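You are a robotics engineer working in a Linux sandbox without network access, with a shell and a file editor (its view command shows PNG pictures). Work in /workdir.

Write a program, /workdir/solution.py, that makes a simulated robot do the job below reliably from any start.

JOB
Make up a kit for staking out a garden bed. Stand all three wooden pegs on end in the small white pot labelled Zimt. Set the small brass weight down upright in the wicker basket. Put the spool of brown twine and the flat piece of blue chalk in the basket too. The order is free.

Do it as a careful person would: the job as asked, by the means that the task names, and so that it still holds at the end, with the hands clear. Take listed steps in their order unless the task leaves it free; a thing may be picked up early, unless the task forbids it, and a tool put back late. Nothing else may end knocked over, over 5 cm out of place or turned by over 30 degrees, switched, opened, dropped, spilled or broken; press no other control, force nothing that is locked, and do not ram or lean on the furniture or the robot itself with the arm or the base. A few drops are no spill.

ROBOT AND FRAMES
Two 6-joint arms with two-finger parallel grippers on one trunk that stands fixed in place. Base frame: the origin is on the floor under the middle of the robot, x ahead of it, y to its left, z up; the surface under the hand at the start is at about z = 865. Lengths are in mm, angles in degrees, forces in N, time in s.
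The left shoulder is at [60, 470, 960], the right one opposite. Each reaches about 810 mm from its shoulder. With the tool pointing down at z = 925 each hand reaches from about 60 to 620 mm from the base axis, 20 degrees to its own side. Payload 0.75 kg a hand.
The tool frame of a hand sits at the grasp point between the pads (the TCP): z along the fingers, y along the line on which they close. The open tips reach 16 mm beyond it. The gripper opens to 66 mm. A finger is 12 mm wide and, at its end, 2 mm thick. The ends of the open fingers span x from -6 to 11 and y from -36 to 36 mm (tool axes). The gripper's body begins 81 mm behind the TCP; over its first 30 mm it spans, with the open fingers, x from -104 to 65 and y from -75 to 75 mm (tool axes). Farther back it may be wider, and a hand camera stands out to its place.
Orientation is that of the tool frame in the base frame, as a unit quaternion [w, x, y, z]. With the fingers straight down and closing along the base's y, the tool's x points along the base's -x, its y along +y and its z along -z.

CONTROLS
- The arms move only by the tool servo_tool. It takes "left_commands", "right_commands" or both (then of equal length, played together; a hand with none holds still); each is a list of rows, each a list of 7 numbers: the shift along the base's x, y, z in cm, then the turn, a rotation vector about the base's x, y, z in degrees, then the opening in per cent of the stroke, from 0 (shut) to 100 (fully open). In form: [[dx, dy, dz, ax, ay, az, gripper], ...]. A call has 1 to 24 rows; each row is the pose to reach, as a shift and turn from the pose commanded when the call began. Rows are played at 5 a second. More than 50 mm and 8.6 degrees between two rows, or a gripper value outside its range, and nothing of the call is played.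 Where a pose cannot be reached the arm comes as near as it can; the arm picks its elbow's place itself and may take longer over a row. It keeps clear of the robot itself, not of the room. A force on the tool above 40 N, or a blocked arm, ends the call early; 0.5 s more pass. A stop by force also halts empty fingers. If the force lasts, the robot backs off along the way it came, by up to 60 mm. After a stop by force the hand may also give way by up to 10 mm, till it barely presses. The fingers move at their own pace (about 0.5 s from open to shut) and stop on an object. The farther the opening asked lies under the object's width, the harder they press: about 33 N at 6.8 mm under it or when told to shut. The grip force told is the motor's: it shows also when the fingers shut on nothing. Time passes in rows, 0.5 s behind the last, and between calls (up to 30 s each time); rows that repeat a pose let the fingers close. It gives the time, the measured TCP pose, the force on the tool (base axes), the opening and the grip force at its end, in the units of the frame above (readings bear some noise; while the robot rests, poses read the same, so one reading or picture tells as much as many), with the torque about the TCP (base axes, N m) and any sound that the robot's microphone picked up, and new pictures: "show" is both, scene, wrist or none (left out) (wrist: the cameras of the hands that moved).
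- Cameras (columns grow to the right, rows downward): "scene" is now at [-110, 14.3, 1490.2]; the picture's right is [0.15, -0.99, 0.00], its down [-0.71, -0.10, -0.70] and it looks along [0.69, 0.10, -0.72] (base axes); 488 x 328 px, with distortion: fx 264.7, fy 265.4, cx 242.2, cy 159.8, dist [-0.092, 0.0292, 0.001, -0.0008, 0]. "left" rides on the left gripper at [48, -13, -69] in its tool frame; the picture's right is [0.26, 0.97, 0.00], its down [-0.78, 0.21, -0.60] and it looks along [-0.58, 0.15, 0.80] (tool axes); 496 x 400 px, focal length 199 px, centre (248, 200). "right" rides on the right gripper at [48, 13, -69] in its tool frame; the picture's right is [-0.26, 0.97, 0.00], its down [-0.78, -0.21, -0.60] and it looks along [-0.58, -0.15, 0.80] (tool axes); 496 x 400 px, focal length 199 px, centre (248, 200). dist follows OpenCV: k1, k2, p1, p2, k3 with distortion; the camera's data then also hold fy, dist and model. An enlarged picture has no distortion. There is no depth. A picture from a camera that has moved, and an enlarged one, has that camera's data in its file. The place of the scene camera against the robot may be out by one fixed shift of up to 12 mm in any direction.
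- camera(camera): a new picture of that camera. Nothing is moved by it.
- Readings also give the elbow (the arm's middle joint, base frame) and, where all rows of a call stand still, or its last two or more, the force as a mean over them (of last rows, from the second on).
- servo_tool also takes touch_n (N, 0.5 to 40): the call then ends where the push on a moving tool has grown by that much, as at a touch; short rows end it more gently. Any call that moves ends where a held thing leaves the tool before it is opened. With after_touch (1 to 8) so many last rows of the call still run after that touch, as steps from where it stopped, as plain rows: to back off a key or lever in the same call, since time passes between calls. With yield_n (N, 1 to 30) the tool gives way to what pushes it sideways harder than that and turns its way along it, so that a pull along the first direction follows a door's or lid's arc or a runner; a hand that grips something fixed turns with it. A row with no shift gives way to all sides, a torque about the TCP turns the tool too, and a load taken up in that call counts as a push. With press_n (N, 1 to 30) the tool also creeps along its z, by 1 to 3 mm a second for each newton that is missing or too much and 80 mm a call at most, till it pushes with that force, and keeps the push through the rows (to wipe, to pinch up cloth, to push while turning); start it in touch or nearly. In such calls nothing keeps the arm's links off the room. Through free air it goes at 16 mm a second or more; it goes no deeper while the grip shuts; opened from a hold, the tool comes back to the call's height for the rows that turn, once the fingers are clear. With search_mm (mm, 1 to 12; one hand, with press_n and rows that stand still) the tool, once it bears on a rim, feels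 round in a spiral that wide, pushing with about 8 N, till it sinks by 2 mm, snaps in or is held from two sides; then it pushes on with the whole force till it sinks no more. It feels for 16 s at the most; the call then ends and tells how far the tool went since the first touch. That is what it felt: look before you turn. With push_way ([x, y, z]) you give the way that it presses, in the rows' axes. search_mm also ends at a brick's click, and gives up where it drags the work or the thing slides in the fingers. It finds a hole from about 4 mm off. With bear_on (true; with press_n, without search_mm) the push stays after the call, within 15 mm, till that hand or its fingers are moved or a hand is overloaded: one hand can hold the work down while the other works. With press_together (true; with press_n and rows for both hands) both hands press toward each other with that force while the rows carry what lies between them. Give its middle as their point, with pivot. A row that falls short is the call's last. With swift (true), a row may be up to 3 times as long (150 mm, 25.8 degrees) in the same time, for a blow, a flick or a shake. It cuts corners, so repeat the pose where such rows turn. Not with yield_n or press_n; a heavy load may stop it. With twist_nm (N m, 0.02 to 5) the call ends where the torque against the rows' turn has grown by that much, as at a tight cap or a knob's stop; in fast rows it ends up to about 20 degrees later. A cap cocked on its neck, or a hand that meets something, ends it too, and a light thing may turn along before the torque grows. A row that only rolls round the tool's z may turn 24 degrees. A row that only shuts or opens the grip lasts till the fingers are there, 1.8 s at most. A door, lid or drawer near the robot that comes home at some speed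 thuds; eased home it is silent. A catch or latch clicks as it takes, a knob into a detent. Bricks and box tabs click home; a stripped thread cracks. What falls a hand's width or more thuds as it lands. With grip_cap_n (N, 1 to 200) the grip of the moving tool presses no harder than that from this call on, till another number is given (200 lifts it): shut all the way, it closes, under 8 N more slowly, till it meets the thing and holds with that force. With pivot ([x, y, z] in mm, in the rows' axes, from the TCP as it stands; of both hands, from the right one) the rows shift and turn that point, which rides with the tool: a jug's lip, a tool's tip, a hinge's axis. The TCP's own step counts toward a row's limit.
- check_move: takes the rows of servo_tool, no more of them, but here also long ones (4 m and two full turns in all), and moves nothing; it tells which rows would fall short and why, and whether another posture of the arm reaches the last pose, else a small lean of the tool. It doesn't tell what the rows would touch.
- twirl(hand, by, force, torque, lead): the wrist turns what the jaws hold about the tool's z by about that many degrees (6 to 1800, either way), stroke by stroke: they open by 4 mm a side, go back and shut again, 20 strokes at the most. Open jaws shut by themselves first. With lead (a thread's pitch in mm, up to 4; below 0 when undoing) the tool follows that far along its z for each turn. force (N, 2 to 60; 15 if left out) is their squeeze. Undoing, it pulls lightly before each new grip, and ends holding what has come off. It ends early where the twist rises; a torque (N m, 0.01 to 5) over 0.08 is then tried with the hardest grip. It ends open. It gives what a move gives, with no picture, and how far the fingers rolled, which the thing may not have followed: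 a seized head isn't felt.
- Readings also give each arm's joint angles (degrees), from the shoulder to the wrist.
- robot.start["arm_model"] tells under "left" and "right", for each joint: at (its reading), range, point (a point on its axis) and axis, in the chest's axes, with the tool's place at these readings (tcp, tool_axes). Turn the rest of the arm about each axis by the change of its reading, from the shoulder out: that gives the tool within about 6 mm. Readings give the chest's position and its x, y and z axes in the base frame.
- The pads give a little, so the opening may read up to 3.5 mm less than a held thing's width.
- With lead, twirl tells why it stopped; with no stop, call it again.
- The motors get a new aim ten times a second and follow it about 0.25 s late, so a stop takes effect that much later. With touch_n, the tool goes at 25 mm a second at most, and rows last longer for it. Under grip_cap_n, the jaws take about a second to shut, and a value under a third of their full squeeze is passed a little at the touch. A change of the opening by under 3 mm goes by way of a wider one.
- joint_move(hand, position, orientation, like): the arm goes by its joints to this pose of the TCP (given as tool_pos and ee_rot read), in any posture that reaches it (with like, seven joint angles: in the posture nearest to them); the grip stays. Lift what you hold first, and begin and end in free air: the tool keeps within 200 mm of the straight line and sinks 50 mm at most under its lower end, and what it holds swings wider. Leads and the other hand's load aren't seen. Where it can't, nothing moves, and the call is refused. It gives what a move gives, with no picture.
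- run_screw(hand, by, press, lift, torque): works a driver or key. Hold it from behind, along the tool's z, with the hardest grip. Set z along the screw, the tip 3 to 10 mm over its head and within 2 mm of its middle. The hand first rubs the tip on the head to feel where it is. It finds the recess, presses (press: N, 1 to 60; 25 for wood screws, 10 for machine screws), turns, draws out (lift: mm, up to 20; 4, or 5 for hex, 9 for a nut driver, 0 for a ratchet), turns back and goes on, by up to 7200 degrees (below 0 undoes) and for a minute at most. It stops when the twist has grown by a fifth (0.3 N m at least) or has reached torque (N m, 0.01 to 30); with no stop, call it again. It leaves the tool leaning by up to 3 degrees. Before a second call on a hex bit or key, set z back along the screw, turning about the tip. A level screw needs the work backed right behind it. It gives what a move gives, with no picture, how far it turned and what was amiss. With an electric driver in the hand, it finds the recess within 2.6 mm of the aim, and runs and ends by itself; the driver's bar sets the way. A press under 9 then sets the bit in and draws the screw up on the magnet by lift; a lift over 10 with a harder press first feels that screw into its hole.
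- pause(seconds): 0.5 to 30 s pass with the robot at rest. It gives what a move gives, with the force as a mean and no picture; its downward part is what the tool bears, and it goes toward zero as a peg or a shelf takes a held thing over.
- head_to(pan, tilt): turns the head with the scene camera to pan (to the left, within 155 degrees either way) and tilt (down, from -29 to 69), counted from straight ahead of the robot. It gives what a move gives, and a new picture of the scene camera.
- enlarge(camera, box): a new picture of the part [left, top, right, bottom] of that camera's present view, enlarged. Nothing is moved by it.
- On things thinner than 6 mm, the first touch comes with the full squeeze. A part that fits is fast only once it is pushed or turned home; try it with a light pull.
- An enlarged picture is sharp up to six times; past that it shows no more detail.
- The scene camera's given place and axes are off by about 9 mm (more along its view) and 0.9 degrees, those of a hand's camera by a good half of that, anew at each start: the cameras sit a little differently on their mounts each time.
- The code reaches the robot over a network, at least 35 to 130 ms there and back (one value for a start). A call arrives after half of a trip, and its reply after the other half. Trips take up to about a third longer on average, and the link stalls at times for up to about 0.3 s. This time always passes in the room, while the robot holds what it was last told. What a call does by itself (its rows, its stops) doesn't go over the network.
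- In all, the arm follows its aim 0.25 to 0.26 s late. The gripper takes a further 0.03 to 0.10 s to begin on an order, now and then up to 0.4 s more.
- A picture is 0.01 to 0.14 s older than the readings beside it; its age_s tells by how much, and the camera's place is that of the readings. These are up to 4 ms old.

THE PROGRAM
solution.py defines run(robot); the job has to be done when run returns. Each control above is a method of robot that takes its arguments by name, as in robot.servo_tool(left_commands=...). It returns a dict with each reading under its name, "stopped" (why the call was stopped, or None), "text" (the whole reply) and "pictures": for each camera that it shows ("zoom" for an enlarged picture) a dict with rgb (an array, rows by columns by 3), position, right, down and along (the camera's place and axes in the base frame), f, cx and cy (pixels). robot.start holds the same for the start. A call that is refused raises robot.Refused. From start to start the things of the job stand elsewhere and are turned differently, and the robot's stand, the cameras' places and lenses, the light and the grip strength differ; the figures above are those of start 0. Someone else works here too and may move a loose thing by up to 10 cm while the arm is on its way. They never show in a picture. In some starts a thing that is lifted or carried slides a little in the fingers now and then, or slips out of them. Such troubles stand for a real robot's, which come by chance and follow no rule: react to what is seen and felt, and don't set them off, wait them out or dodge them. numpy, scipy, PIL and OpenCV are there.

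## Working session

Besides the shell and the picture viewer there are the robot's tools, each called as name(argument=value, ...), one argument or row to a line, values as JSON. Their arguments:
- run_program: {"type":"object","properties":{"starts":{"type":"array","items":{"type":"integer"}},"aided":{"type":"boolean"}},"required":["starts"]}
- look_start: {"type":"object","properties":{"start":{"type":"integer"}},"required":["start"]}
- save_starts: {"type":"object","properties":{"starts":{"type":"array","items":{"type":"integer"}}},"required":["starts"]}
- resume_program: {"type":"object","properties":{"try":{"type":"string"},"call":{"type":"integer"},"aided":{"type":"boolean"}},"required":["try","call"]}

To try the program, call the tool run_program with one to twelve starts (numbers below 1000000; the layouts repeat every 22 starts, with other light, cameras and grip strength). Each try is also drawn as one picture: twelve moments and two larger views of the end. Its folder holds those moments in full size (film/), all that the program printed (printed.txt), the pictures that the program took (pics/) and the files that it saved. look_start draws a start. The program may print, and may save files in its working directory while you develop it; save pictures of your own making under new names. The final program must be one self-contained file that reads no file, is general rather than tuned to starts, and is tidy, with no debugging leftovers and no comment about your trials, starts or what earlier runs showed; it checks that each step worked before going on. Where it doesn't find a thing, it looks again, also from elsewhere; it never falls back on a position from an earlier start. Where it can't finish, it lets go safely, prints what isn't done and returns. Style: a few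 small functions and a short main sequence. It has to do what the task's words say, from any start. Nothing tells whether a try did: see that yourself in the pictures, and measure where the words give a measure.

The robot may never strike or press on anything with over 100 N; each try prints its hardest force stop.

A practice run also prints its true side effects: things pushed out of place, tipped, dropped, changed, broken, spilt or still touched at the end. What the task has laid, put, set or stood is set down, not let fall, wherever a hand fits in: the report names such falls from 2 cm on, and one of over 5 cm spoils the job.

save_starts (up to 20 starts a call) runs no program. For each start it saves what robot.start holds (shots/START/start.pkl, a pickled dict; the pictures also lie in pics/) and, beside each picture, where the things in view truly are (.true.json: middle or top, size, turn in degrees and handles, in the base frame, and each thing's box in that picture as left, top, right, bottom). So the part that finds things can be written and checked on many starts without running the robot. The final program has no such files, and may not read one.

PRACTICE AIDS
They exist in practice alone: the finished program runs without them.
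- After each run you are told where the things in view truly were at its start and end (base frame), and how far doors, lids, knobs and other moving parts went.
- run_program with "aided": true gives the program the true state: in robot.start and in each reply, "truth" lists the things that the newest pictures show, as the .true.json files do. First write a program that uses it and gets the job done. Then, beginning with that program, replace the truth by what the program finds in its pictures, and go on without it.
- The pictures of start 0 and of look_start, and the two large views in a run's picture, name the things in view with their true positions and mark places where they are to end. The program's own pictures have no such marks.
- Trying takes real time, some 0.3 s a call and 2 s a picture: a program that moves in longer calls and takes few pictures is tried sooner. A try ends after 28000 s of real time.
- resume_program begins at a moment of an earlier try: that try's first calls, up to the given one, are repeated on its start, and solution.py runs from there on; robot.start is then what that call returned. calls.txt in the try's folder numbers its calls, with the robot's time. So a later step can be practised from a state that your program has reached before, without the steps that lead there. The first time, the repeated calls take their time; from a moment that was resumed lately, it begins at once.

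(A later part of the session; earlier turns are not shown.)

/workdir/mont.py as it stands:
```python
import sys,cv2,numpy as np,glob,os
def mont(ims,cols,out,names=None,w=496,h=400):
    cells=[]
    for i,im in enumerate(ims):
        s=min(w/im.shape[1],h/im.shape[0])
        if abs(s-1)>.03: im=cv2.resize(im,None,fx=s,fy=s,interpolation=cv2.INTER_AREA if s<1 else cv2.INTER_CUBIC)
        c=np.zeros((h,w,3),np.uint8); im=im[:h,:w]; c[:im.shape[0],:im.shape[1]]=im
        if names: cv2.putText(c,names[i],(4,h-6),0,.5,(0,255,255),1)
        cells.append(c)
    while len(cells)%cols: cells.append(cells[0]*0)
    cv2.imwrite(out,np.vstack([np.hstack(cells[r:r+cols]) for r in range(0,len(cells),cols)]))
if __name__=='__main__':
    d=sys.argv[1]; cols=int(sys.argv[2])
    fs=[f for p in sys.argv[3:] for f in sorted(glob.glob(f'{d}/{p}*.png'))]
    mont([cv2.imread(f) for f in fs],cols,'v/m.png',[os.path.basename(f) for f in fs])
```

```bash
cd /workdir && ls && ls runs && wc -l src/*.py && cat src/00_head.py src/10_view.py
```

```text
build.sh
lib.py
mont.py
pics
runs
shots
show.py
solution.py
src
start0
survey.pkl
t1.py
t10.py
t11.py
t12.py
t13.py
t14.py
t2.py
t3.py
t4.py
t5.py
t6.py
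t7.py
t8.py
t9.py
v
002_start0
003_start4
004_start11
004_start12
004_start13
004_start14
004_start16
004_start18
004_start4
004_start5
004_start6
004_start9
005_start12
006_start12
   77 src/00_head.py
  195 src/10_view.py
  184 src/20_things.py
  137 src/30_arm.py
  110 src/40_plan.py
  221 src/50_job.py
   28 src/dev.py
   32 src/exp_arm.py
  984 total
"""Stand three pegs in the pot and put the weight, the spool and the chalk in the basket.

The joint readings are degrees off, so every hand picture is placed by matching
the grain of the counter with the scene camera's view of it.  Things are found by
fitting their outlines to the pictures.  Lengths are in mm, angles in degrees.
"""
from dataclasses import dataclass, replace
from functools import cached_property, lru_cache
from itertools import product

import cv2
import numpy as np
from numpy.linalg import norm
from scipy import ndimage
from scipy.optimize import least_squares, minimize
from scipy.spatial import cKDTree
from scipy.spatial.transform import Rotation

COUNTER = 865.0
WORKTOP = np.array([[150.0, -640.0], [680.0, 620.0]])
UP = np.array([0.0, 0.0, 1.0])
STROKE = 66.0

# Soft limits of hue, saturation, chroma and value, with the counter taken as grey.
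COLOURS = {
    "wood": ((26, 31, 48, 56), (.14, .26, .62, .72), (.12, .24, 8, 9)),
    "brass": ((10, 16, 52, 60), (.45, .62, 8, 9), (.05, .12, 8, 9)),
    "blue": ((190, 200, 230, 240), (.18, .32, 8, 9), (.06, .16, 8, 9)),
    "wicker": ((6, 10, 27, 31), (.3, .45, 8, 9), (0, .05, 8, 9)),
    "counter": ((-2, -1, 361, 362), (-2, -1, .25, .4), (-2, -1, 8, 9), (.14, .24, 8, 9)),
}


class Failed(Exception):
    """A step did not work."""


# ---------------------------------------------------------------- geometry

def turn(axes, *angles):
    return Rotation.from_euler(axes, np.squeeze(angles), degrees=True).as_matrix()


def from_rotvec(vector):
    return Rotation.from_rotvec(vector, degrees=True).as_matrix()


def rotvec(matrix):
    return Rotation.from_matrix(matrix).as_rotvec(degrees=True)


def heading(vector):
    return np.degrees(np.arctan2(vector[1], vector[0]))


def pointing(yaw, pitch=0.0, roll=0.0):
    """Tool axes: fingers down, then swung by pitch toward yaw and by roll to its left."""
    return turn("ZXY", yaw, roll, 180 - pitch)


@dataclass(frozen=True)
class Pose:
    p: np.ndarray
    R: np.ndarray

    def __call__(self, points):
        return np.asarray(points) @ self.R.T + self.p

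    def __matmul__(self, other):
        return Pose(self(other.p), self.R @ other.R)

    def inverse(self):
        return Pose(-self.p @ self.R, self.R.T)

    def moved(self, shift, spin=(0, 0, 0)):
        return Pose(self.p + shift, from_rotvec(spin) @ self.R)


# ---------------------------------------------------------------- pictures

@dataclass(frozen=True, eq=False)
class View:
    """A picture with the pose and matrix of its camera, the colour that the counter
    has in it, and the convex bodies that stand in the way."""
    rgb: np.ndarray
    pose: Pose
    K: np.ndarray
    grey: np.ndarray = None
    blockers: tuple = ()

    @staticmethod
    def of(pic):
        axes = Rotation.from_matrix(np.transpose([pic["right"], pic["down"], pic["along"]]))
        K = np.array([[pic["f"], 0, pic["cx"] - .5], [0, pic["f"], pic["cy"] - .5], [0, 0, 1]])
        return View(np.asarray(pic["rgb"]), Pose(np.array(pic["position"]), axes.as_matrix()), K)

    def pixels(self, points):
        q = (np.asarray(points) - self.pose.p) @ self.pose.R
        return q[..., :2] / np.maximum(q[..., 2:], 3) * self.K[0, 0] + self.K[:2, 2]

    def ground(self, pixels, z=COUNTER):
        rays = np.insert(pixels, 2, 1, axis=-1) @ (self.pose.R @ np.linalg.inv(self.K)).T
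        return self.pose.p + rays * (z - self.pose.p[2]) / np.minimum(rays[..., 2:], -1e-3)

    def from_above(self, image, area, z=COUNTER, step=1.0):
        """The image laid on a level plane; columns run along x and rows along y."""
        plane = np.c_[step * np.eye(3)[:, :2], np.r_[area[0], z] - self.pose.p]
        size = tuple(int(s / step) for s in area[1] - area[0])
        return cv2.warpPerspective(image, self.K @ self.pose.R.T @ plane, size,
                                   flags=cv2.WARP_INVERSE_MAP | cv2.INTER_LINEAR)

    def outline(self, points):
        return cv2.convexHull(self.pixels(points).astype(np.float32))[:, 0]

    def mask(self, bodies):
        mask = np.zeros(self.rgb.shape[:2], np.uint8)
        for points in bodies:
            cv2.fillConvexPoly(mask, np.int32(self.outline(points).round()), 1)
        return mask > 0

    @cached_property
    def balanced(self):
        """The colours as multiples of the counter's."""
        return cv2.GaussianBlur(self.rgb.astype(np.float32), (0, 0), .7) / np.float32(self.grey)

    @cached_property
    def evidence(self):
        """For each colour: 1 where it shows, -1 where it doesn't, 0 where the view is blocked."""
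        hue, saturation, value = cv2.split(cv2.cvtColor(self.balanced + .06, cv2.COLOR_RGB2HSV))
        channels = hue, saturation, saturation * value, value
        clear = ~self.mask(self.blockers)
        raw = {name: np.min([np.interp(c, r, [-1, 1, 1, -1]) for c, r in zip(channels, ranges)], axis=0)
               for name, ranges in COLOURS.items()}
        return {name: clear * ndimage.grey_closing(np.float32(e), 5) for name, e in raw.items()}

    @cached_property
    def row_sums(self):
        return {name: np.cumsum(np.pad(e, 1), axis=1) for name, e in self.evidence.items()}

    @cached_property
    def whiteness(self):
        return np.log(self.balanced.min(axis=2) + .3)


def sample(image, pixels):
    return ndimage.map_coordinates(image, [pixels[..., 1], pixels[..., 0]], order=1, mode="nearest")


def around(point, radius):
    return point[:2] + radius * np.array([[-1.0, -1.0], [1.0, 1.0]])


def enlarged(robot, camera, wide, window):
    """A new picture of one window of a wide view."""
    pic = robot.enlarge(camera=camera, box=[float(edge) for edge in window])["pictures"]["zoom"]
    return replace(wide, rgb=np.asarray(pic["rgb"]), K=View.of(pic).K)


def close_up(robot, camera, wide, point, radius):
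    """A new picture of what lies within radius of a point."""
    size = np.array(wide.rgb.shape[1::-1])
    half = size * np.clip(radius / norm(point - wide.pose.p) * wide.K[0, 0] / size[1], 1 / 12, .49)
    centre = wide.pixels(point).clip(half + 1, size - half - 1)
    return enlarged(robot, camera, wide, [*centre - half, *centre + half])


def stitch(tiles):
    """One view from enlarged parts of the same camera's picture."""
    K = np.array([[950.0, 0, 820], [0, 950, 330], [0, 0, 1]])
    rgb = np.zeros((620, 1640, 3), np.uint8)
    for tile in tiles:
        cv2.warpAffine(tile.rgb, (K @ np.linalg.inv(tile.K))[:2], rgb.shape[1::-1], rgb,
                       borderMode=cv2.BORDER_TRANSPARENT)
    return replace(tiles[0], rgb=rgb, K=K)


# ---------------------------------------------------------------- calibration

def grain(view, area):
    """Marks of the counter's grain: their places and their descriptors."""
    top = view.from_above(cv2.cvtColor(view.rgb, cv2.COLOR_RGB2GRAY), area)
    keys, descriptors = cv2.SIFT_create(contrastThreshold=.01).detectAndCompute(top, None)
    places = np.reshape([k.pt for k in keys], (-1, 2)) + area[0]
    return np.insert(places, 2, COUNTER, axis=1), descriptors


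def match_grain(marks, view):
    """Known marks that a hand's view shows too: their places, and their pixels in it."""
    centre = view.pose.p + 110 * view.pose.R[:, 2]
    near = abs(marks[0] - centre)[:, :2].max(axis=1) < 260
    places, descriptors = grain(view, around(centre, 230))
    pairs = []
    if len(places) > 30 and near.sum() > 30:
        pairs = cv2.BFMatcher().knnMatch(descriptors, marks[1][near], k=2)
        pairs = np.array([(a.queryIdx, a.trainIdx) for a, b in pairs if a.distance < .75 * b.distance])
    if len(pairs) > 30:
        here, there = places[pairs[:, 0]], marks[0][near][pairs[:, 1]]
        agree = cv2.findHomography(here[:, :2], there[:, :2], cv2.RANSAC, 1.0)[1].ravel() > 0
        if agree.sum() > 30:
            every = 1 + agree.sum() // 400
            return there[agree][::every], view.pixels(here[agree][::every])
    raise Failed("the counter's grain is not in view")


def locate(marks, view):
    """The view with its camera's true pose and the counter's colour."""
    places, pixels = match_grain(marks, view)

    def shifted(x):
        return replace(view, pose=view.pose.moved(x[:3], x[3:]))

    best = least_squares(lambda x: (shifted(x).ground(pixels) - places)[:, :2].ravel(),
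                         np.zeros(6), loss="soft_l1", f_scale=.3)
    return replace(shifted(best.x), grey=colour_at(view, pixels))


def colour_at(view, pixels):
    smooth = cv2.blur(view.rgb.astype(np.float32), (9, 9))
    colours = np.transpose([sample(smooth[..., c], pixels) for c in range(3)]) + 1
    level = colours.mean(axis=1, keepdims=True)
    return np.median(colours / level, axis=0) * np.median(level)


def calibrate_scene(scene, hand_views):
    """The scene view, placed so that it and the hands' views agree on the counter's plane,
    and the colour that the counter has in it under each hand."""
    marks = grain(scene, WORKTOP)
    matches = [match_grain(marks, view) for view in hand_views]

    def shifted(view, x):
        return replace(view, pose=view.pose.moved(x[:3], x[3:]))

    def misfit(x):
        own, *others = x.reshape(-1, 6)
        parts = [own / [9, 9, 9, 1, 1, 1]]
        for view, (places, pixels), other in zip(hand_views, matches, others):
            gap = shifted(view, other).pixels(shifted(scene, own).ground(scene.pixels(places))) - pixels
            fingertips = other[:3] + np.cross(np.radians(other[3:]), 85 * view.pose.R[:, 2])
            parts += [gap.ravel() / .4, fingertips / 3, other[3:] / 5]
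        return np.concatenate(parts)

    best = least_squares(misfit, np.zeros(6 + 6 * len(hand_views)))
    return shifted(scene, best.x[:6]), [colour_at(scene, scene.pixels(places)) for places, _ in matches]


def find_corner(light, corner, edges, reach):
    """Where a dark corner with these two edges lies, within reach of a first guess."""
    def contrast(at, edge, other):
        out = np.array([edge[1], -edge[0]]) / norm(edge)
        out *= -1.2 * np.sign(out @ other)
        line = at[:, None] + np.linspace(.1, 1, 16)[:, None] * edge
        return np.tanh(1.5 * (sample(light, line + out) - sample(light, line - out))).mean(axis=1).clip(0)

    for radius, step in ((reach, 1.0), (1.5, .2)):
        at = corner + np.mgrid[-radius:radius:step, -radius:radius:step].reshape(2, -1).T
        corner = at[np.argmax(contrast(at, *edges) * contrast(at, *edges[::-1]))]
    return corner


def calibrate_mount(view, tool):
    """The pose of a hand's camera in the tool frame, from where it sees the open fingertips."""
    view = replace(view, pose=tool.inverse() @ view.pose)
    light = np.log(ndimage.gaussian_filter(np.float32(view.rgb.max(axis=2)), .7) + 30)
    tips, seen = np.array([[10, -STROKE / 2, 16], [10, STROKE / 2, 16]]), []
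    for tip in tips:
        corner, *ends = view.pixels([tip, tip + [-11, 0, 0], tip + [3.3, np.sign(tip[1]) * 9, -18]])
        seen.append(find_corner(light, corner, ends - corner, .22 * view.K[0, 0]))
    best = least_squares(lambda x: (view.pixels(tips - x) - seen).ravel(), np.zeros(3))
    if abs(best.fun).max() > 4:
        raise Failed("the fingertips are not seen clearly")
    return view.pose.moved(best.x)
```

```bash
cd /workdir && cat src/20_things.py src/30_arm.py
```

```text
# ---------------------------------------------------------------- things

def ring(z, rx, ry=None, count=12):
    angles = np.linspace(0, 2 * np.pi, count, endpoint=False)
    return np.c_[rx * np.cos(angles), (ry or rx) * np.sin(angles), np.full(count, z)]


def lathed(*profile):
    return np.vstack([ring(*section) for section in profile])


def box(xs, ys, zs):
    return np.stack(np.meshgrid(xs, ys, zs), axis=-1).reshape(-1, 3).astype(float)


def rounded_square(z, half):
    points = ring(0, 1, count=48)
    return half * points / norm(points, 8, axis=1, keepdims=True) + z * UP


def cloud(parts, count=400):
    """Points spread through convex parts, most of them near the faces."""
    random = np.random.default_rng(0)
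    return np.vstack([random.dirichlet(np.full(len(p), 1.2 / len(p)), count) @ p for p in parts])


@dataclass(frozen=True, eq=False)
class Kind:
    """What a thing looks like: convex parts round its middle, with its own axis along z.
    Each rest is a way to lie still: the tilt of that axis and the height of the middle.
    It is pinched at one of the given places along the axis."""
    name: str
    colour: str
    parts: tuple
    rests: tuple
    pinches: tuple = (0,)


PEG = Kind("peg", "wood", (lathed((-50, 6), (50, 6)),), ((90, 6),), (-34, 34))
WEIGHT = Kind("weight", "brass", (lathed((-19, 12), (3, 12), (7, 5)), lathed((9, 5), (14, 6), (19, 3))),
              ((0, 19), (90, 12)), (-5,))
SPOOL = Kind("spool", "wood", (lathed((-17, 12.7), (17, 12.7)),), ((0, 17), (90, 13)))
CHALK = Kind("chalk", "blue", (box((-3.5, 3.5), (-14.5, 14.5), (-21.5, 21.5)),), ((90, 3.5),))
POT = Kind("pot", "white", (np.vstack([rounded_square(-35, 28), rounded_square(35, 28)]),), ((0, 35),))
BASKET = Kind("basket", "wicker", (lathed((-51, 97, 87, 40), (48, 138.5, 124, 40)),), ((0, 51),))

POT_FLOOR, BASKET_FLOOR = COUNTER + 4, COUNTER + 6
POT_WALL = np.vstack([rounded_square(z, half) for z in range(-35, 36, 7) for half in (24, 28)])
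BASKET_WALL = lathed(*[(z, 118 + .42 * z + out, 106 + .37 * z + out, 100)
                       for z in range(-44, 53, 8) for out in (-6, 3)])


@dataclass(frozen=True, eq=False)
class Thing:
    kind: Kind
    pose: Pose

    @property
    def axis(self):
        return self.pose.R[:, 2]

    @property
    def upright(self):
        return abs(self.axis[2]) > .7

    @property
    def bottom(self):
        return np.vstack(self.parts())[:, 2].min()

    def parts(self, margin=0.0):
        return [self.pose(p * (1 + margin / abs(p).max(axis=0))) for p in self.kind.parts]

    def distance(self, other):
        """How far the farthest bit of this thing lies from the other."""
        return cKDTree(np.vstack(other.parts())).query(np.vstack(self.parts()))[0].max()


def coverage(view, thing):
    """The evidence for the thing's colour, summed over the pixels within its outline."""
    total = 0.0
    for part in thing.parts():
        corners = view.outline(part)
        edges = np.roll(corners, -1, axis=0) - corners
        line = corners[:, None] + np.linspace(.025, .975, 20)[:, None] * edges[:, None]
        total += sample(view.row_sums[thing.kind.colour], line + [.5, 1]).mean(axis=1) @ edges[:, 1]
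    return total


def agreement(views, thing, on_counter=False):
    """From 0 to 1, how well the thing's colour fills its outline and ends there."""
    hit, miss = 0.0, 0.0
    for view in views:
        own = view.evidence[thing.kind.colour]
        inside, edge, near = (view.mask(thing.parts(margin)) for margin in (0, 2, 11))
        stray = ((own > 0) | (on_counter & (view.evidence["counter"] < 0))) & near & ~edge
        size = 1 + cv2.contourArea(view.outline(np.vstack(thing.parts())))
        hit += (own[inside] > 0).sum() / size
        miss += ((own[inside] < 0).sum() + stray.sum()) / size
    return hit / max(hit + miss, .6)


def fit(views, thing, ways=np.eye(6)[[0, 1, 5]]):
    """The thing, moved by a mix of the given ways (shift and spin) to where it fits best."""
    sizes = [1 + cv2.contourArea(view.outline(thing.parts()[0])) for view in views]

    def moved(x):
        return replace(thing, pose=thing.pose.moved(*np.split(x @ ways, 2)))

    def cost(x):
        trial = moved(x)
        return -sum(coverage(view, trial) / size for view, size in zip(views, sizes))

    x = np.zeros(len(ways))
    for spread in (4, 1.5):
        start = x + spread * np.eye(len(x) + 1, len(x), -1)
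        x = minimize(cost, x, method="Nelder-Mead", options=dict(initial_simplex=start, xatol=.1, fatol=1e-3)).x
    return moved(x)


def peaks(maps, area, step, count):
    """The highest local peaks of a stack of score maps, as (place, index of the map)."""
    best = np.max(maps, axis=0)
    rows, columns = np.nonzero((best == ndimage.maximum_filter(best, 9)) & (best > .02))
    order = np.argsort(-best[rows, columns])[:count]
    return [(area[0] + step * np.array([c, r]), np.argmax([m[r, c] for m in maps]))
            for r, c in zip(rows[order], columns[order])]


def candidates(kind, rest, views, area, floor):
    """Likely poses of a thing in one rest, from its footprint's match with the views."""
    step, z = 2.0, floor + rest[1]
    top = np.mean([v.from_above(v.evidence[kind.colour].clip(0), area, z, step) for v in views], axis=0)
    turns = [turn("ZY", yaw, rest[0]) for yaw in range(0, 180, 10 if rest[0] else 30)]
    half, maps = int(norm(kind.parts[0], axis=1).max() / step) + 5, []
    for R in turns:
        kernel = np.zeros((2 * half + 1,) * 2, np.float32)
        for margin, weight in ((6, -1), (0, 1)):
            corners = Thing(kind, Pose(np.zeros(3), R)).parts(margin)[0][:, :2] / step + half
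            cv2.fillConvexPoly(kernel, cv2.convexHull(np.int32(corners.round())), weight)
        maps.append(cv2.filter2D(top, -1, kernel / (kernel > 0).sum(), borderType=cv2.BORDER_CONSTANT))
    flips = (0, 180) if kind is WEIGHT and rest[0] else (0,)
    return [Thing(kind, Pose(np.r_[place, z], turn("Z", flip) @ turns[i]))
            for place, i in peaks(maps, area, step, 8) for flip in flips]


def find(kind, views, area, floor=COUNTER, least=.6):
    """All things of that kind that the views show in the area, the best match first."""
    fitted = [fit(views, thing) for rest in kind.rests for thing in candidates(kind, rest, views, area, floor)]
    scores, found = [agreement(views, thing, floor == COUNTER) + .04 * thing.upright for thing in fitted], []
    for score, thing in sorted(zip(scores, fitted), key=lambda pair: -pair[0]):
        if score > least and all(norm(thing.pose.p - other.pose.p) > (10 if kind is PEG else 25) for other in found):
            found.append(thing)
            note("found", kind.name, thing.pose.p, thing.axis, round(score, 2))
    return found


def pot_contrast(view, places, yaw):
    """How clearly a white square rim shows round each of these places."""
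    inner, rim, outer = (sample(view.whiteness, view.pixels(places[:, None] + rounded_square(34.5, half) @ turn("Z", -yaw)))
                         for half in (22.5, 26, 29.5))
    return (np.tanh(4 * (rim - inner)) + np.tanh(4 * (rim - outer))).mean(axis=1) / 2


def find_pot(view, area):
    """The pot, by its rim; None where the view shows none in the area."""
    z, step = COUNTER + 35, 1.5
    top = view.from_above(view.whiteness, area, z + 34.5, step)
    top = np.tanh(4 * (top - cv2.GaussianBlur(top, (0, 0), 3)))
    yaws, maps = np.arange(0, 90, 6), []
    for yaw in yaws:
        corners = (rounded_square(0, 26) @ turn("Z", -yaw))[:, :2] / step + 25
        kernel = cv2.polylines(np.zeros((51, 51), np.float32), [np.int32(corners.round())], True, 1)
        maps.append(cv2.filter2D(top, -1, kernel / kernel.sum(), borderType=cv2.BORDER_CONSTANT))
    best, pot = .3, None
    for place, i in peaks(maps, area, step, 8):
        places = np.r_[place, z] + box(np.arange(-2.5, 2.6, .5), np.arange(-2.5, 2.6, .5), [0])
        for yaw in yaws[i] + np.arange(-6, 6.1, 1.5):
            contrast = pot_contrast(view, places, yaw)
            if contrast.max() > best:
                best, pot = contrast.max(), Thing(POT, Pose(places[contrast.argmax()], turn("Z", yaw)))
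    note("pot", pot and pot.pose.p, round(best, 2))
    return pot


# ---------------------------------------------------------------- arms

def finger_parts(opening):
    """Convex parts of both fingers in the tool frame."""
    sections = ((16, -2, 10, 0, 2), (-22, -20, 17, 4, 19), (-32, -25, 27, 5, 23), (-62, -28, 29, 5, 27))
    slices = [[box((x0, x1), side * (opening / 2 + np.array([y0, y1])), [z]) for z, x0, x1, y0, y1 in sections]
              for side in (-1, 1)]
    return [np.vstack(part) for finger in slices for part in (finger[:2], finger[1:])]


BODY_PARTS = [box((-35, 25), (-75, 75), (-115, -81)), box((-35, 35), (-45, 45), (-240, -62)),
              box((-104, -35), (-25, 25), (-135, -88)), box((35, 65), (-25, 25), (-100, -60))]


def excess(value, low, high):
    return max(low - value, value - high, 0)


class Hand:
    """One arm with its gripper and camera. error is the shift and spin from the read pose to the true one."""

    def __init__(self, robot, name, side):
        self.robot, self.name, self.reply = robot, name, robot.start
        self.shoulder = np.array([60.0, 470 * side, 960])
        self.home = Pose(np.array([270.0, 300 * side, 1170]), pointing(0, 12))
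        self.error, self.opening = np.zeros((2, 3)), STROKE
        self.mount = self.grey = None

    def read(self, what):
        return np.array(self.reply[f"{self.name}_{what}"])

    @property
    def reading(self):
        return Pose(self.read("tool_pos"), Rotation.from_quat(np.roll(self.read("ee_rot"), -1)).as_matrix())

    @property
    def pose(self):
        return self.reading.moved(*self.error)

    @property
    def holding(self):
        return self.opening == 0 and self.read("grip_width") > 4

    def forearm(self, wrist):
        """The forearm's axes when the wrist is there, with the elbow up."""
        reach = wrist - self.shoulder
        span = norm(reach)
        droop = np.arccos(np.clip((300 ** 2 + span ** 2 - 306 ** 2) / (600 * span), -1, 1)) - np.arcsin(reach[2] / span)
        return turn("ZY", heading(reach), np.degrees(droop))

    def posture(self, pose):
        """The wrist's place and its roll, bend and twist for a pose of the tool."""
        wrist = pose([0, 0, -200])
        x, y, z = pose.R.T @ self.forearm(wrist)
        angles = np.arctan2(z[1], -z[2]), np.arctan2(norm(z[1:]), z[0]), np.arctan2(y[0], -x[0])
        return np.array([wrist, np.degrees(angles)])

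    def strain(self, pose):
        """0 for a comfortable pose, and about 25 at the limit of a joint."""
        wrist, (roll, bend, twist) = self.posture(pose)
        reach = wrist - self.shoulder
        return sum(e ** 2 for e in (excess(norm(reach), 190, 530) / 11, excess(norm(reach[:2]), 140, 999) / 16,
                                    excess(roll, -135, 135) / 5, excess(twist, -135, 135) / 5,
                                    excess(bend, 38, 103) / 4))

    def path(self, goal, count, arch):
        """Read poses from here to the goal; the wrist's joints turn evenly, so none meets its limit."""
        start, goal = self.reading, goal.moved(*-self.error)
        first, last = self.posture(start), self.posture(goal)
        for share in np.linspace(0, 1, count + 1):
            wrist, angles = first + share * (last - first)
            yield Pose(start.p + share * (goal.p - start.p) + arch * np.sin(np.pi * share) * UP,
                       self.forearm(wrist) @ turn("XYX", *angles) @ turn("Y", 90))

    def play(self, poses, **options):
        """Play the poses after the first as rows. Tells whether a touch ended them."""
        held = self.holding
        for i in range(0, len(poses) - 1, 24):
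            rows = [np.r_[(pose.p - poses[i].p) / 10, rotvec(pose.R @ poses[i].R.T), 100 * self.opening / STROKE].tolist()
                    for pose in poses[i + 1:i + 25]]
            self.reply = self.robot.servo_tool(**{f"{self.name}_commands": rows}, **options)
            if held and not self.holding:
                raise Failed("the fingers hold nothing")
            if self.reply["stopped"] and not options:
                raise Failed(f"the {self.name} arm was stopped: {self.reply['stopped']}")
            if self.reply["stopped"]:
                return True
        return False

    def move(self, goal, stride=25, arch=0, **options):
        """Go to the goal in rows of at most stride."""
        for count in range(1, 200):
            poses = list(self.path(goal, count, arch))
            if all(norm(b.p - a.p) < stride and norm(rotvec(b.R @ a.R.T)) < 8 for a, b in zip(poses, poses[1:])):
                return self.play(poses, **options)

    def travel(self, goal, within=8):
        """Go to the goal through free air, and make up for what the joints' friction holds back."""
        self.move(goal, 25 if self.holding else 40, min(35, norm(goal.p[:2] - self.pose.p[:2]) / 4))
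        for _ in range(3):
            if norm((self.pose.p - goal.p) * [1, 1, within / 12]) > within:
                self.move(goal, 15)
        if norm(self.pose.p - goal.p) > 25:
            raise Failed(f"the {self.name} hand does not get there")

    def lower(self, goal):
        """Feel the way down to the goal. Tells how far above it something was in the way."""
        way = self.pose.p - goal.p
        way, height = way / way[2], way[2]
        self.move(goal.moved((height - 20) * way), 5)
        for left in (10, 0, 0, 0):
            if self.pose.p[2] > goal.p[2] + left + 1 and self.move(goal.moved(left * way), 2 + left / 4, touch_n=7):
                break
        return self.pose.p[2] - goal.p[2]

    def rise(self, goal):
        for _ in range(2):
            self.move(goal, 12)

    def grip(self, opening):
        self.opening = min(opening, STROKE)
        self.play([self.reading] * 4)

    def look(self, marks):
        """A wide picture. Where it shows the counter, the hand's true pose is taken from it."""
        pic = self.robot.camera(camera=self.name)["pictures"][self.name]
        view = replace(View.of(pic), pose=self.pose @ self.mount, grey=self.grey)
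        try:
            view = locate(marks, view)
        except Failed:
            note("no grain")
        true, self.grey = view.pose @ self.mount.inverse(), view.grey
        self.error = np.array([true.p - self.reading.p, rotvec(true.R @ self.reading.R.T)])
        note("look", self.name, true.p, *self.error)
        return replace(view, blockers=tuple(map(true, finger_parts(self.read("grip_width")))))
```

```bash
cd /workdir && cat src/40_plan.py src/50_job.py src/dev.py lib.py build.sh
```

```text
# ---------------------------------------------------------------- planning

LIFT = 125.0
PINCH = np.array([4.0, 0, 11])


def above(tool, height):
    """The tool's pose on its way in: back along a steep tool's lean, straight over a flat one."""
    lean = tool.R[:, 2] * [1, 1, 0]
    return tool.moved(height * (UP - (lean / 2 if norm(lean) < .72 else 0)))


def holds(thing, pitches):
    """Poses of the tool in the thing's frame that pinch it with the fingertips just off the ground,
    each with a cost for its lean."""
    flat = thing.kind is CHALK
    sides = (0,) if thing.upright else range(0, 360, 90 if flat else 180)
    for pinch, side, pitch, roll in product(thing.kind.pinches, sides, pitches, (0,) if flat else (0, -12, 12)):
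        R = pointing(heading(thing.pose.R[:, 1]) - 90 + side, pitch, roll)
        tool = Pose(thing.pose([0, 0, pinch]) - R @ PINCH, R)
        tips = tool(box((-2, 10), (-12, 12), [16]))[:, 2].min()
        yield thing.pose.inverse() @ tool.moved(max(0, thing.bottom + .5 - tips) * UP), (pitch / 20) ** 2 + (roll / 4) ** 2


def width(kind, hold):
    """How wide a thing is between the fingers."""
    return round(np.ptp(np.vstack(kind.parts) @ hold.R[:, 1]))


@lru_cache
def bodies(kind, opening):
    """Search trees of the gripper and of the thing that it holds."""
    return cKDTree(cloud(finger_parts(opening) + BODY_PARTS, 1500)), cKDTree(cloud(kind.parts))


def gap(tree, pose, obstacles):
    return tree.query(pose.inverse()(obstacles), distance_upper_bound=20)[0].min(initial=20)


def cheapest(work, hand, kind, hold, options, limit=np.inf):
    """Of these (cost, pose) of a held thing, the best once strain and lack of room are counted in."""
    gripper, body = bodies(kind, width(kind, hold) + 12)
    best, obstacles = (limit, None), work.obstacles(options[0][1].p)
    strains = [hand.strain(pose @ hold) + hand.strain(above(pose @ hold, LIFT)) for _, pose in options]
    for strain, (cost, pose) in sorted(zip(strains, options), key=lambda pair: pair[0] + pair[1][0]):
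        cost += strain if strain < 40 else np.inf
        for tool in (above(pose @ hold, height) for height in (0, LIFT / 3, LIFT * 2 / 3) if cost < best[0]):
            room, own_room = gap(gripper, tool, obstacles), gap(body, tool @ hold.inverse(), obstacles)
            room = min(room, tool(np.vstack(BODY_PARTS))[:, 2].min() - COUNTER - 6)
            cost += (20 / room) ** 2 + (12 / (own_room + 2)) ** 2 if room > 2.5 else np.inf
            cost += 5 * work.trespass(tool(gripper.data[::10]))
        best = min(best, (cost, pose), key=lambda option: option[0])
    return best


def far_first(targets, hold):
    """The targets with a cost that keeps the middle and the near side free for later."""
    middle = np.mean([target.p for target in targets], axis=0)
    return [(9 - norm(t.p - middle) / 8 - 3 * np.tanh((t.p - middle) @ (t @ hold).R[:, 2] / 15), t) for t in targets]


def swivelled(thing, hold):
    """Poses that the thing takes as fingers close on it from other sides, each with its cost."""
    pinch = (thing.pose @ hold)(PINCH)
    spins = range(0, 360, 15) if thing.upright else (0, -12, 12, -24, 24)
    return [(0 if thing.upright else abs(spin) / 3, Pose(pinch, turn("Z", spin)) @ thing.pose.moved(-pinch)) for spin in spins]


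def plan(work, hand, thing, targets):
    """The grasp that suits both the thing's place and one of its targets:
    the tool's pose in the base frame and in the thing's."""
    erect = abs(targets[0].R[2, 2]) > .7 and not thing.upright
    options = []
    for hold, lean in holds(thing, (-40, -30, -20, 20, 30, 40) if erect else (-30, -15, 0, 15, 25, 40)):
        cost, start = cheapest(work, hand, thing.kind, hold, swivelled(thing, hold))
        options.append((lean + cost, hold, start))
    best, grasp = np.inf, None
    for cost, hold, start in sorted(options, key=lambda option: option[0]):
        downward = [target for target in targets if (target @ hold).R[2, 2] < -.2]
        if cost < best and downward:
            place, target = cheapest(work, hand, thing.kind, hold, far_first(downward, hold), best - cost)
            if target:
                best, grasp = cost + place, (start @ hold, hold)
                said = (round(cost, 1), round(place, 1), hold.p, grasp[0].R[:, 2] * 10, round(rotvec(start.R @ thing.pose.R.T)[2]), hand.posture(grasp[0])[1].round(), hand.posture(target @ hold)[1].round())
    if grasp is None:
        raise Failed(f"there is no way to take the {thing.kind.name}")
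    note("plan", *said)
    return grasp


def turned(thing, places):
    """Poses of the thing at these places, lying as it does now but turned any way round."""
    return [Pose(place, turn("Z", yaw) @ thing.pose.R) for yaw in range(0, 360, 15) for place in places]


def basket_targets(basket, thing):
    height = thing.pose.p[2] - thing.bottom
    return turned(thing, basket.pose(lathed((0, 46, 42), (0, 22, 20, 6)) + (BASKET_FLOOR + height - basket.pose.p[2]) * UP))


def pot_targets(pot):
    """Poses of a peg, either end down, that leans a little toward a corner of the pot."""
    targets = []
    for out in ring(0, 1, count=4) @ (pot.pose.R @ turn("Z", 45)).T:
        lean = from_rotvec(5 * np.cross(UP, out))
        middle = np.r_[pot.pose.p[:2], POT_FLOOR] + 12 * out + lean @ (51 * UP)
        targets += [Pose(middle, lean @ turn("ZY", yaw, flip)) for yaw in range(0, 360, 15) for flip in (0, 180)]
    return targets


# ---------------------------------------------------------------- the workplace

class Workplace:
    """The robot's hands and cameras, placed against the counter, and where the basket and the pot are."""

    def __init__(self, robot):
        self.robot, self.hands = robot, (Hand(robot, "left", 1), Hand(robot, "right", -1))
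        self.scene = self.greys = self.marks = self.basket = self.pot = None
        self.clutter = np.zeros((0, 3))
        self.contents = {BASKET: np.zeros((0, 3)), POT: np.zeros((0, 3))}

    def calibrate(self):
        hand_views = []
        for hand in self.hands:
            hand.travel(hand.home)
            wide = View.of(self.robot.camera(camera=hand.name)["pictures"][hand.name])
            hand.mount = calibrate_mount(enlarged(self.robot, hand.name, wide, (108, 10, 388, 236)), hand.reading)
            hand_views.append(replace(wide, pose=hand.pose @ hand.mount))
        wide = View.of(self.robot.head_to(pan=0, tilt=52)["pictures"]["scene"])
        windows = [np.array([[u, v], [u + .48, v + .33]]) * wide.K[0, 0] + wide.K[:2, 2]
                   for v in (-.34, -.02) for u in (-.92, -.46, 0, .46)]
        whole = stitch([enlarged(self.robot, "scene", wide, window.ravel()) for window in windows])
        whole, self.greys = calibrate_scene(whole, hand_views)
        self.scene, self.marks = replace(wide, pose=whole.pose), grain(whole, WORKTOP)
        for hand, view in zip(self.hands, hand_views):
            hand.grey = locate(self.marks, view).grey
        whole = replace(whole, grey=np.mean(self.greys, axis=0))
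        self.basket, self.pot = first(find(BASKET, [whole], WORKTOP), BASKET), first([find_pot(whole, WORKTOP)], POT)

    def scene_view(self, point, radius):
        share = np.clip(.5 + point[1] / 600, 0, 1)
        wide = replace(self.scene, grey=share * self.greys[0] + (1 - share) * self.greys[1])
        return close_up(self.robot, "scene", wide, point, radius)

    def see_basket(self):
        view = self.scene_view(self.basket.pose.p, 210)
        hands = tuple(hand.pose(part) for hand in self.hands for part in finger_parts(30) + BODY_PARTS)
        self.basket = first(find(BASKET, [replace(view, blockers=hands)], around(self.basket.pose.p, 280))[:1], BASKET)
        return view

    def blocked(self, view):
        """The view, knowing that the basket and the pot with its pegs hide a part of the counter."""
        pot = self.pot.pose(np.vstack([rounded_square(-35, 30), rounded_square(75, 40)]))
        return replace(view, blockers=view.blockers + (pot, *self.basket.parts(3)))

    def obstacles(self, place):
        """Points of all that stands near a place."""
        points = np.vstack([self.clutter, self.basket.pose(BASKET_WALL), self.pot.pose(POT_WALL),
                            self.basket.pose.p + self.contents[BASKET], self.pot.pose.p + self.contents[POT]])
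        return points[norm((points - place)[:, :2], axis=1) < 280]

    def trespass(self, points):
        """How far points lie among the kitchenware behind the basket, where clear glass may stand unseen."""
        return np.minimum(points[:, 0] - self.basket.pose.p[0] - 140, COUNTER + 110 - points[:, 2]).clip(0).mean()


def first(things, kind):
    if not things or things[0] is None:
        raise Failed(f"the {kind.name} is not seen")
    return things[0]


def clutter(views, area, things):
    """Points of all that stands on the counter, but for the first of the things."""
    heights = COUNTER + np.arange(6, 120, 8)
    grid = box(*(np.arange(low, high, 6) for low, high in area.T + [[0, 80], [0, 0]]), heights)
    seen = np.array([sample(view.evidence["counter"], view.pixels(grid)) for view in views])
    filled = ((seen <= 0).all(axis=0) & (seen[0] < 0)).reshape(-1, len(heights))
    solid = grid[np.logical_and.accumulate(filled, axis=1).ravel()]
    known = [cloud(thing.parts()) for thing in things]
    return np.vstack([solid[cKDTree(np.vstack(known)[:, :2]).query(solid[:, :2])[0] > 22], *known[1:]])


def search(work, kind):
    """A thing of that kind on the counter, the hand on its side and the clutter round it; or None."""
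    for hand in work.hands[::1 if kind is PEG else -1]:
        hand.travel(hand.home)
        middle = np.r_[work.basket.pose.p[0] + 20, hand.home.p[1] * .95, COUNTER]
        area = middle[:2] + np.array([[-200, -330], [200, 330]])
        views = [work.blocked(view) for view in (work.scene_view(middle, 290), hand.look(work.marks))]
        things = find(kind, views, area)
        if things:
            work.clutter = clutter(views, area, things)
            return hand, things[0]


def look_into(work, hand, container, radius):
    """A close view of the container from straight above."""
    eye = np.r_[container.pose.p[:2], 1125]
    turns = [pointing(yaw, -20, roll) for yaw in range(0, 360, 15) for roll in (-20, 0, 20)]
    hand.opening = STROKE
    hand.travel(min((Pose(eye - R @ hand.mount.p, R) for R in turns),
                    key=lambda pose: hand.strain(pose) + norm(hand.posture(pose)[1] - hand.posture(hand.pose)[1]) / 60))
    return close_up(work.robot, hand.name, hand.look(work.marks), container.pose.p, radius)


# ---------------------------------------------------------------- the steps

def pick_up(work, hand, thing, targets, floor=COUNTER):
    """Take the thing and lift it. Gives the thing as it lay and the tool's pose in its frame."""
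    kind, (grasp, hold), heights = thing.kind, plan(work, hand, thing, targets(thing)), [LIFT, 40]
    for _ in range(8):
        hand.opening = STROKE
        hand.travel(above(grasp, heights[0]))
        seen = find(kind, [work.blocked(hand.look(work.marks))], around(thing.pose.p, 170), floor, .5)
        seen = first(sorted(seen, key=thing.distance), kind)
        if seen.distance(thing) > 9:
            note("moved")
            hand.travel(above(grasp, LIFT))
            (grasp, hold), heights = plan(work, hand, seen, targets(seen)), [LIFT, 40]
        else:
            spin = 0 if thing.upright else (heading(seen.axis) - heading(thing.axis) + 90) % 180 - 90
            grasp = Pose(seen.pose.p, turn("Z", spin)) @ grasp.moved(-thing.pose.p)
            heights.pop(0)
        thing = seen
        if not heights:
            break
    hand.opening = width(kind, hold) + 16
    short = hand.lower(grasp)
    note("at grasp", short, hand.pose.p - grasp.p, rotvec(hand.pose.R @ grasp.R.T))
    if heights or short > 5:
        raise Failed(f"the fingers do not get round the {kind.name}")
    hand.grip(0)
    if abs(hand.read("grip_width") - width(kind, hold) + 1) > 5:
        raise Failed(f"the {kind.name} is not gripped well")
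    hand.rise(above(hand.pose, LIFT))
    return thing, hold


def let_go(hand):
    hand.grip(hand.read("grip_width") + 11)
    hand.rise(above(hand.pose, 1015 - min(hand.pose.p[2], 950)))


def put_in_basket(work, hand, thing):
    def targets(thing):
        return basket_targets(work.basket, thing)

    thing, hold = pick_up(work, hand, thing, targets)
    for _ in range(3):
        before = work.basket
        goal = first([cheapest(work, hand, thing.kind, hold, far_first(targets(thing), hold))[1]], BASKET) @ hold
        hand.travel(above(goal, LIFT))
        work.see_basket()
        if work.basket.distance(before) < 14:
            break
    hand.look(work.marks)
    short = hand.lower(above(goal, -3))
    note("set down", short, hand.pose.p - goal.p, hand.read("contact_force"))
    let_go(hand)
    work.contents[BASKET] = np.vstack([work.contents[BASKET], (goal @ hold.inverse())(cloud(thing.kind.parts)) - work.basket.pose.p])


def watch(work, hand, point):
    """Bring the hand's camera to bear on a point, and give its wide view."""
    R = pointing(heading(point - hand.shoulder), 48)
    hand.travel(Pose(point - 320 * R[:, 2], R))
    return hand.look(work.marks)


def measure_peg(views, guess):
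    ways = np.diag([1, 1, 1, 1.2, 1.2, 0])[:5]
    trials = [replace(guess, pose=guess.pose.moved(shift)) for shift in (np.zeros(3), *ring(0, 12, count=4))]
    peg = max((fit(views, fit(views, trial, ways), ways) for trial in trials), key=lambda peg: agreement(views, peg))
    note("held peg", peg.pose.p - guess.pose.p, rotvec(peg.pose.R @ guess.pose.R.T), [round(agreement([v], peg), 2) for v in views])
    return peg


def stand_in_pot(work, hand, peg):
    peg, hold = pick_up(work, hand, peg, lambda _: pot_targets(work.pot))
    target = cheapest(work, hand, PEG, hold, far_first(pot_targets(work.pot), hold))[1]
    hand.travel(above(target @ hold, LIFT))
    other = work.hands[hand is work.hands[0]]
    point = work.pot.pose.p + 85 * UP
    wide = watch(work, other, work.pot.pose.p + 20 * UP)
    for _ in range(3):
        views = [work.scene_view(point, 140), close_up(work.robot, other.name, wide, point, 125)]
        pots = [find_pot(view, around(point, 150)) for view in views]
        peg = measure_peg(views, Thing(PEG, hand.pose @ hold.inverse()))
        hold = peg.pose.inverse() @ hand.pose
        goal = Pose(target.p, from_rotvec(np.degrees(np.cross(peg.axis, target.R[:, 2]))) @ peg.pose.R) @ hold
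        off = peg.distance(Thing(PEG, target.moved(LIFT * UP)))
        note("off", off)
        hand.travel(above(goal, LIFT), 2)
        if off < 5:
            break
    short = hand.lower(goal)
    note("peg down", short, (hand.pose @ hold.inverse()).p - target.p, rotvec(hand.pose.R @ goal.R.T), hand.read("contact_force"))
    close_up(work.robot, other.name, wide, work.pot.pose.p + 30 * UP, 70)
    let_go(hand)
    close_up(work.robot, other.name, wide, work.pot.pose.p + 30 * UP, 70)
    other.travel(other.home)


def see_pegs_in_pot(work, hand):
    top = look_into(work, hand, work.pot, 70)
    hand.travel(hand.home)
    side = work.scene_view(work.pot.pose.p, 110)
    find_pot(top, around(work.pot.pose.p, 100))
    work.pot = first([find_pot(side, around(work.pot.pose.p, 150))], POT)
    side = replace(side, blockers=tuple(work.pot.parts()))
    grid = box(np.arange(-51, 52, 3), np.arange(-51, 52, 3), np.arange(-20, 73, 4))
    seen = [sample(view.evidence["wood"], view.pixels(work.pot.pose.p + grid)) for view in (top, side)]
    work.contents[POT] = grid[(seen[0] > 0) & (seen[1] >= 0)]


def run(robot):
    work = Workplace(robot)
    work.calibrate()
    for kind in (CHALK, SPOOL, WEIGHT):
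        hand, thing = search(work, kind)
        put_in_basket(work, hand, thing)
        look_into(work, hand, work.basket, 110)
        hand.travel(hand.home)
        work.scene_view(work.basket.pose.p, 110)
    for _ in range(3):
        hand, thing = search(work, PEG)
        stand_in_pot(work, hand, thing)
        see_pegs_in_pot(work, hand)


# ---- development only
import pickle, traceback, time
np.set_printoptions(precision=1, suppress=True, linewidth=220, legacy='1.25')
LOG, LINES = [], []
def note(*a):
    LINES.append(f'[{len(LOG) - 1}] ' + ' '.join(str(round(float(x), 2)) if isinstance(x, float) else str(x) for x in a))
    if globals().get('ECHO'): print(LINES[-1])
class Logged:
    def __init__(s, robot): s._r = robot; s.start = robot.start; s.Refused = robot.Refused; LOG.append(('start', {}, robot.start))
    def __getattr__(s, name):
        def call(**k):
            r = getattr(s._r, name)(**k); LOG.append((name, k, r))
            if name == 'servo_tool':
                h = 'left' if 'left_commands' in k else 'right'; rows = k[h + '_commands']
                note('    .', h[0], 't', r['time_s'], len(rows), np.array(rows[-1]) * [10, 10, 10, 1, 1, 1, .66], {a: b for a, b in k.items() if 'comm' not in a} or '', '->', np.array(r[h + '_tool_pos']), 'F', np.array(r[h + '_contact_force']), 'w', r[h + '_grip_width'], r['stopped'] or '',
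                     *[(a, b) for a, b in r.items() if ' ' in a and not any(w in a for w in ('joint', 'chest', 'head pan')) or a in ('sound', 'heard')])
            return r
        return call
_run = run
def run(robot):
    del LOG[:], LINES[:]
    try: _run(Logged(robot))
    except Exception: note(traceback.format_exc()); print(traceback.format_exc()[-600:])
    finally:
        if not globals().get('ECHO'):
            pickle.dump(LOG, open('log.pkl', 'wb')); open('notes.txt', 'w').write('\n'.join(LINES) + '\n')
import pickle,glob,time
exec(''.join(open(f).read() for f in sorted(glob.glob('/workdir/src/[0-9]*.py'))))
exec(open('/workdir/src/dev.py').read());ECHO=True
from mont import mont
np.set_printoptions(precision=1,suppress=True,linewidth=200)
def surveys():
    for s,(vs,tr,mt) in pickle.load(open('survey.pkl','rb')).items():
        yield s,[View(a,Pose(p,R),K,g) for a,p,R,K,g in vs],tr,[Pose(*m) for m in mt]
cd /workdir; cat src/[0-9]*.py src/dev.py > solution.py; python -c "import ast;ast.parse(open('solution.py').read())"; wc -l solution.py
```

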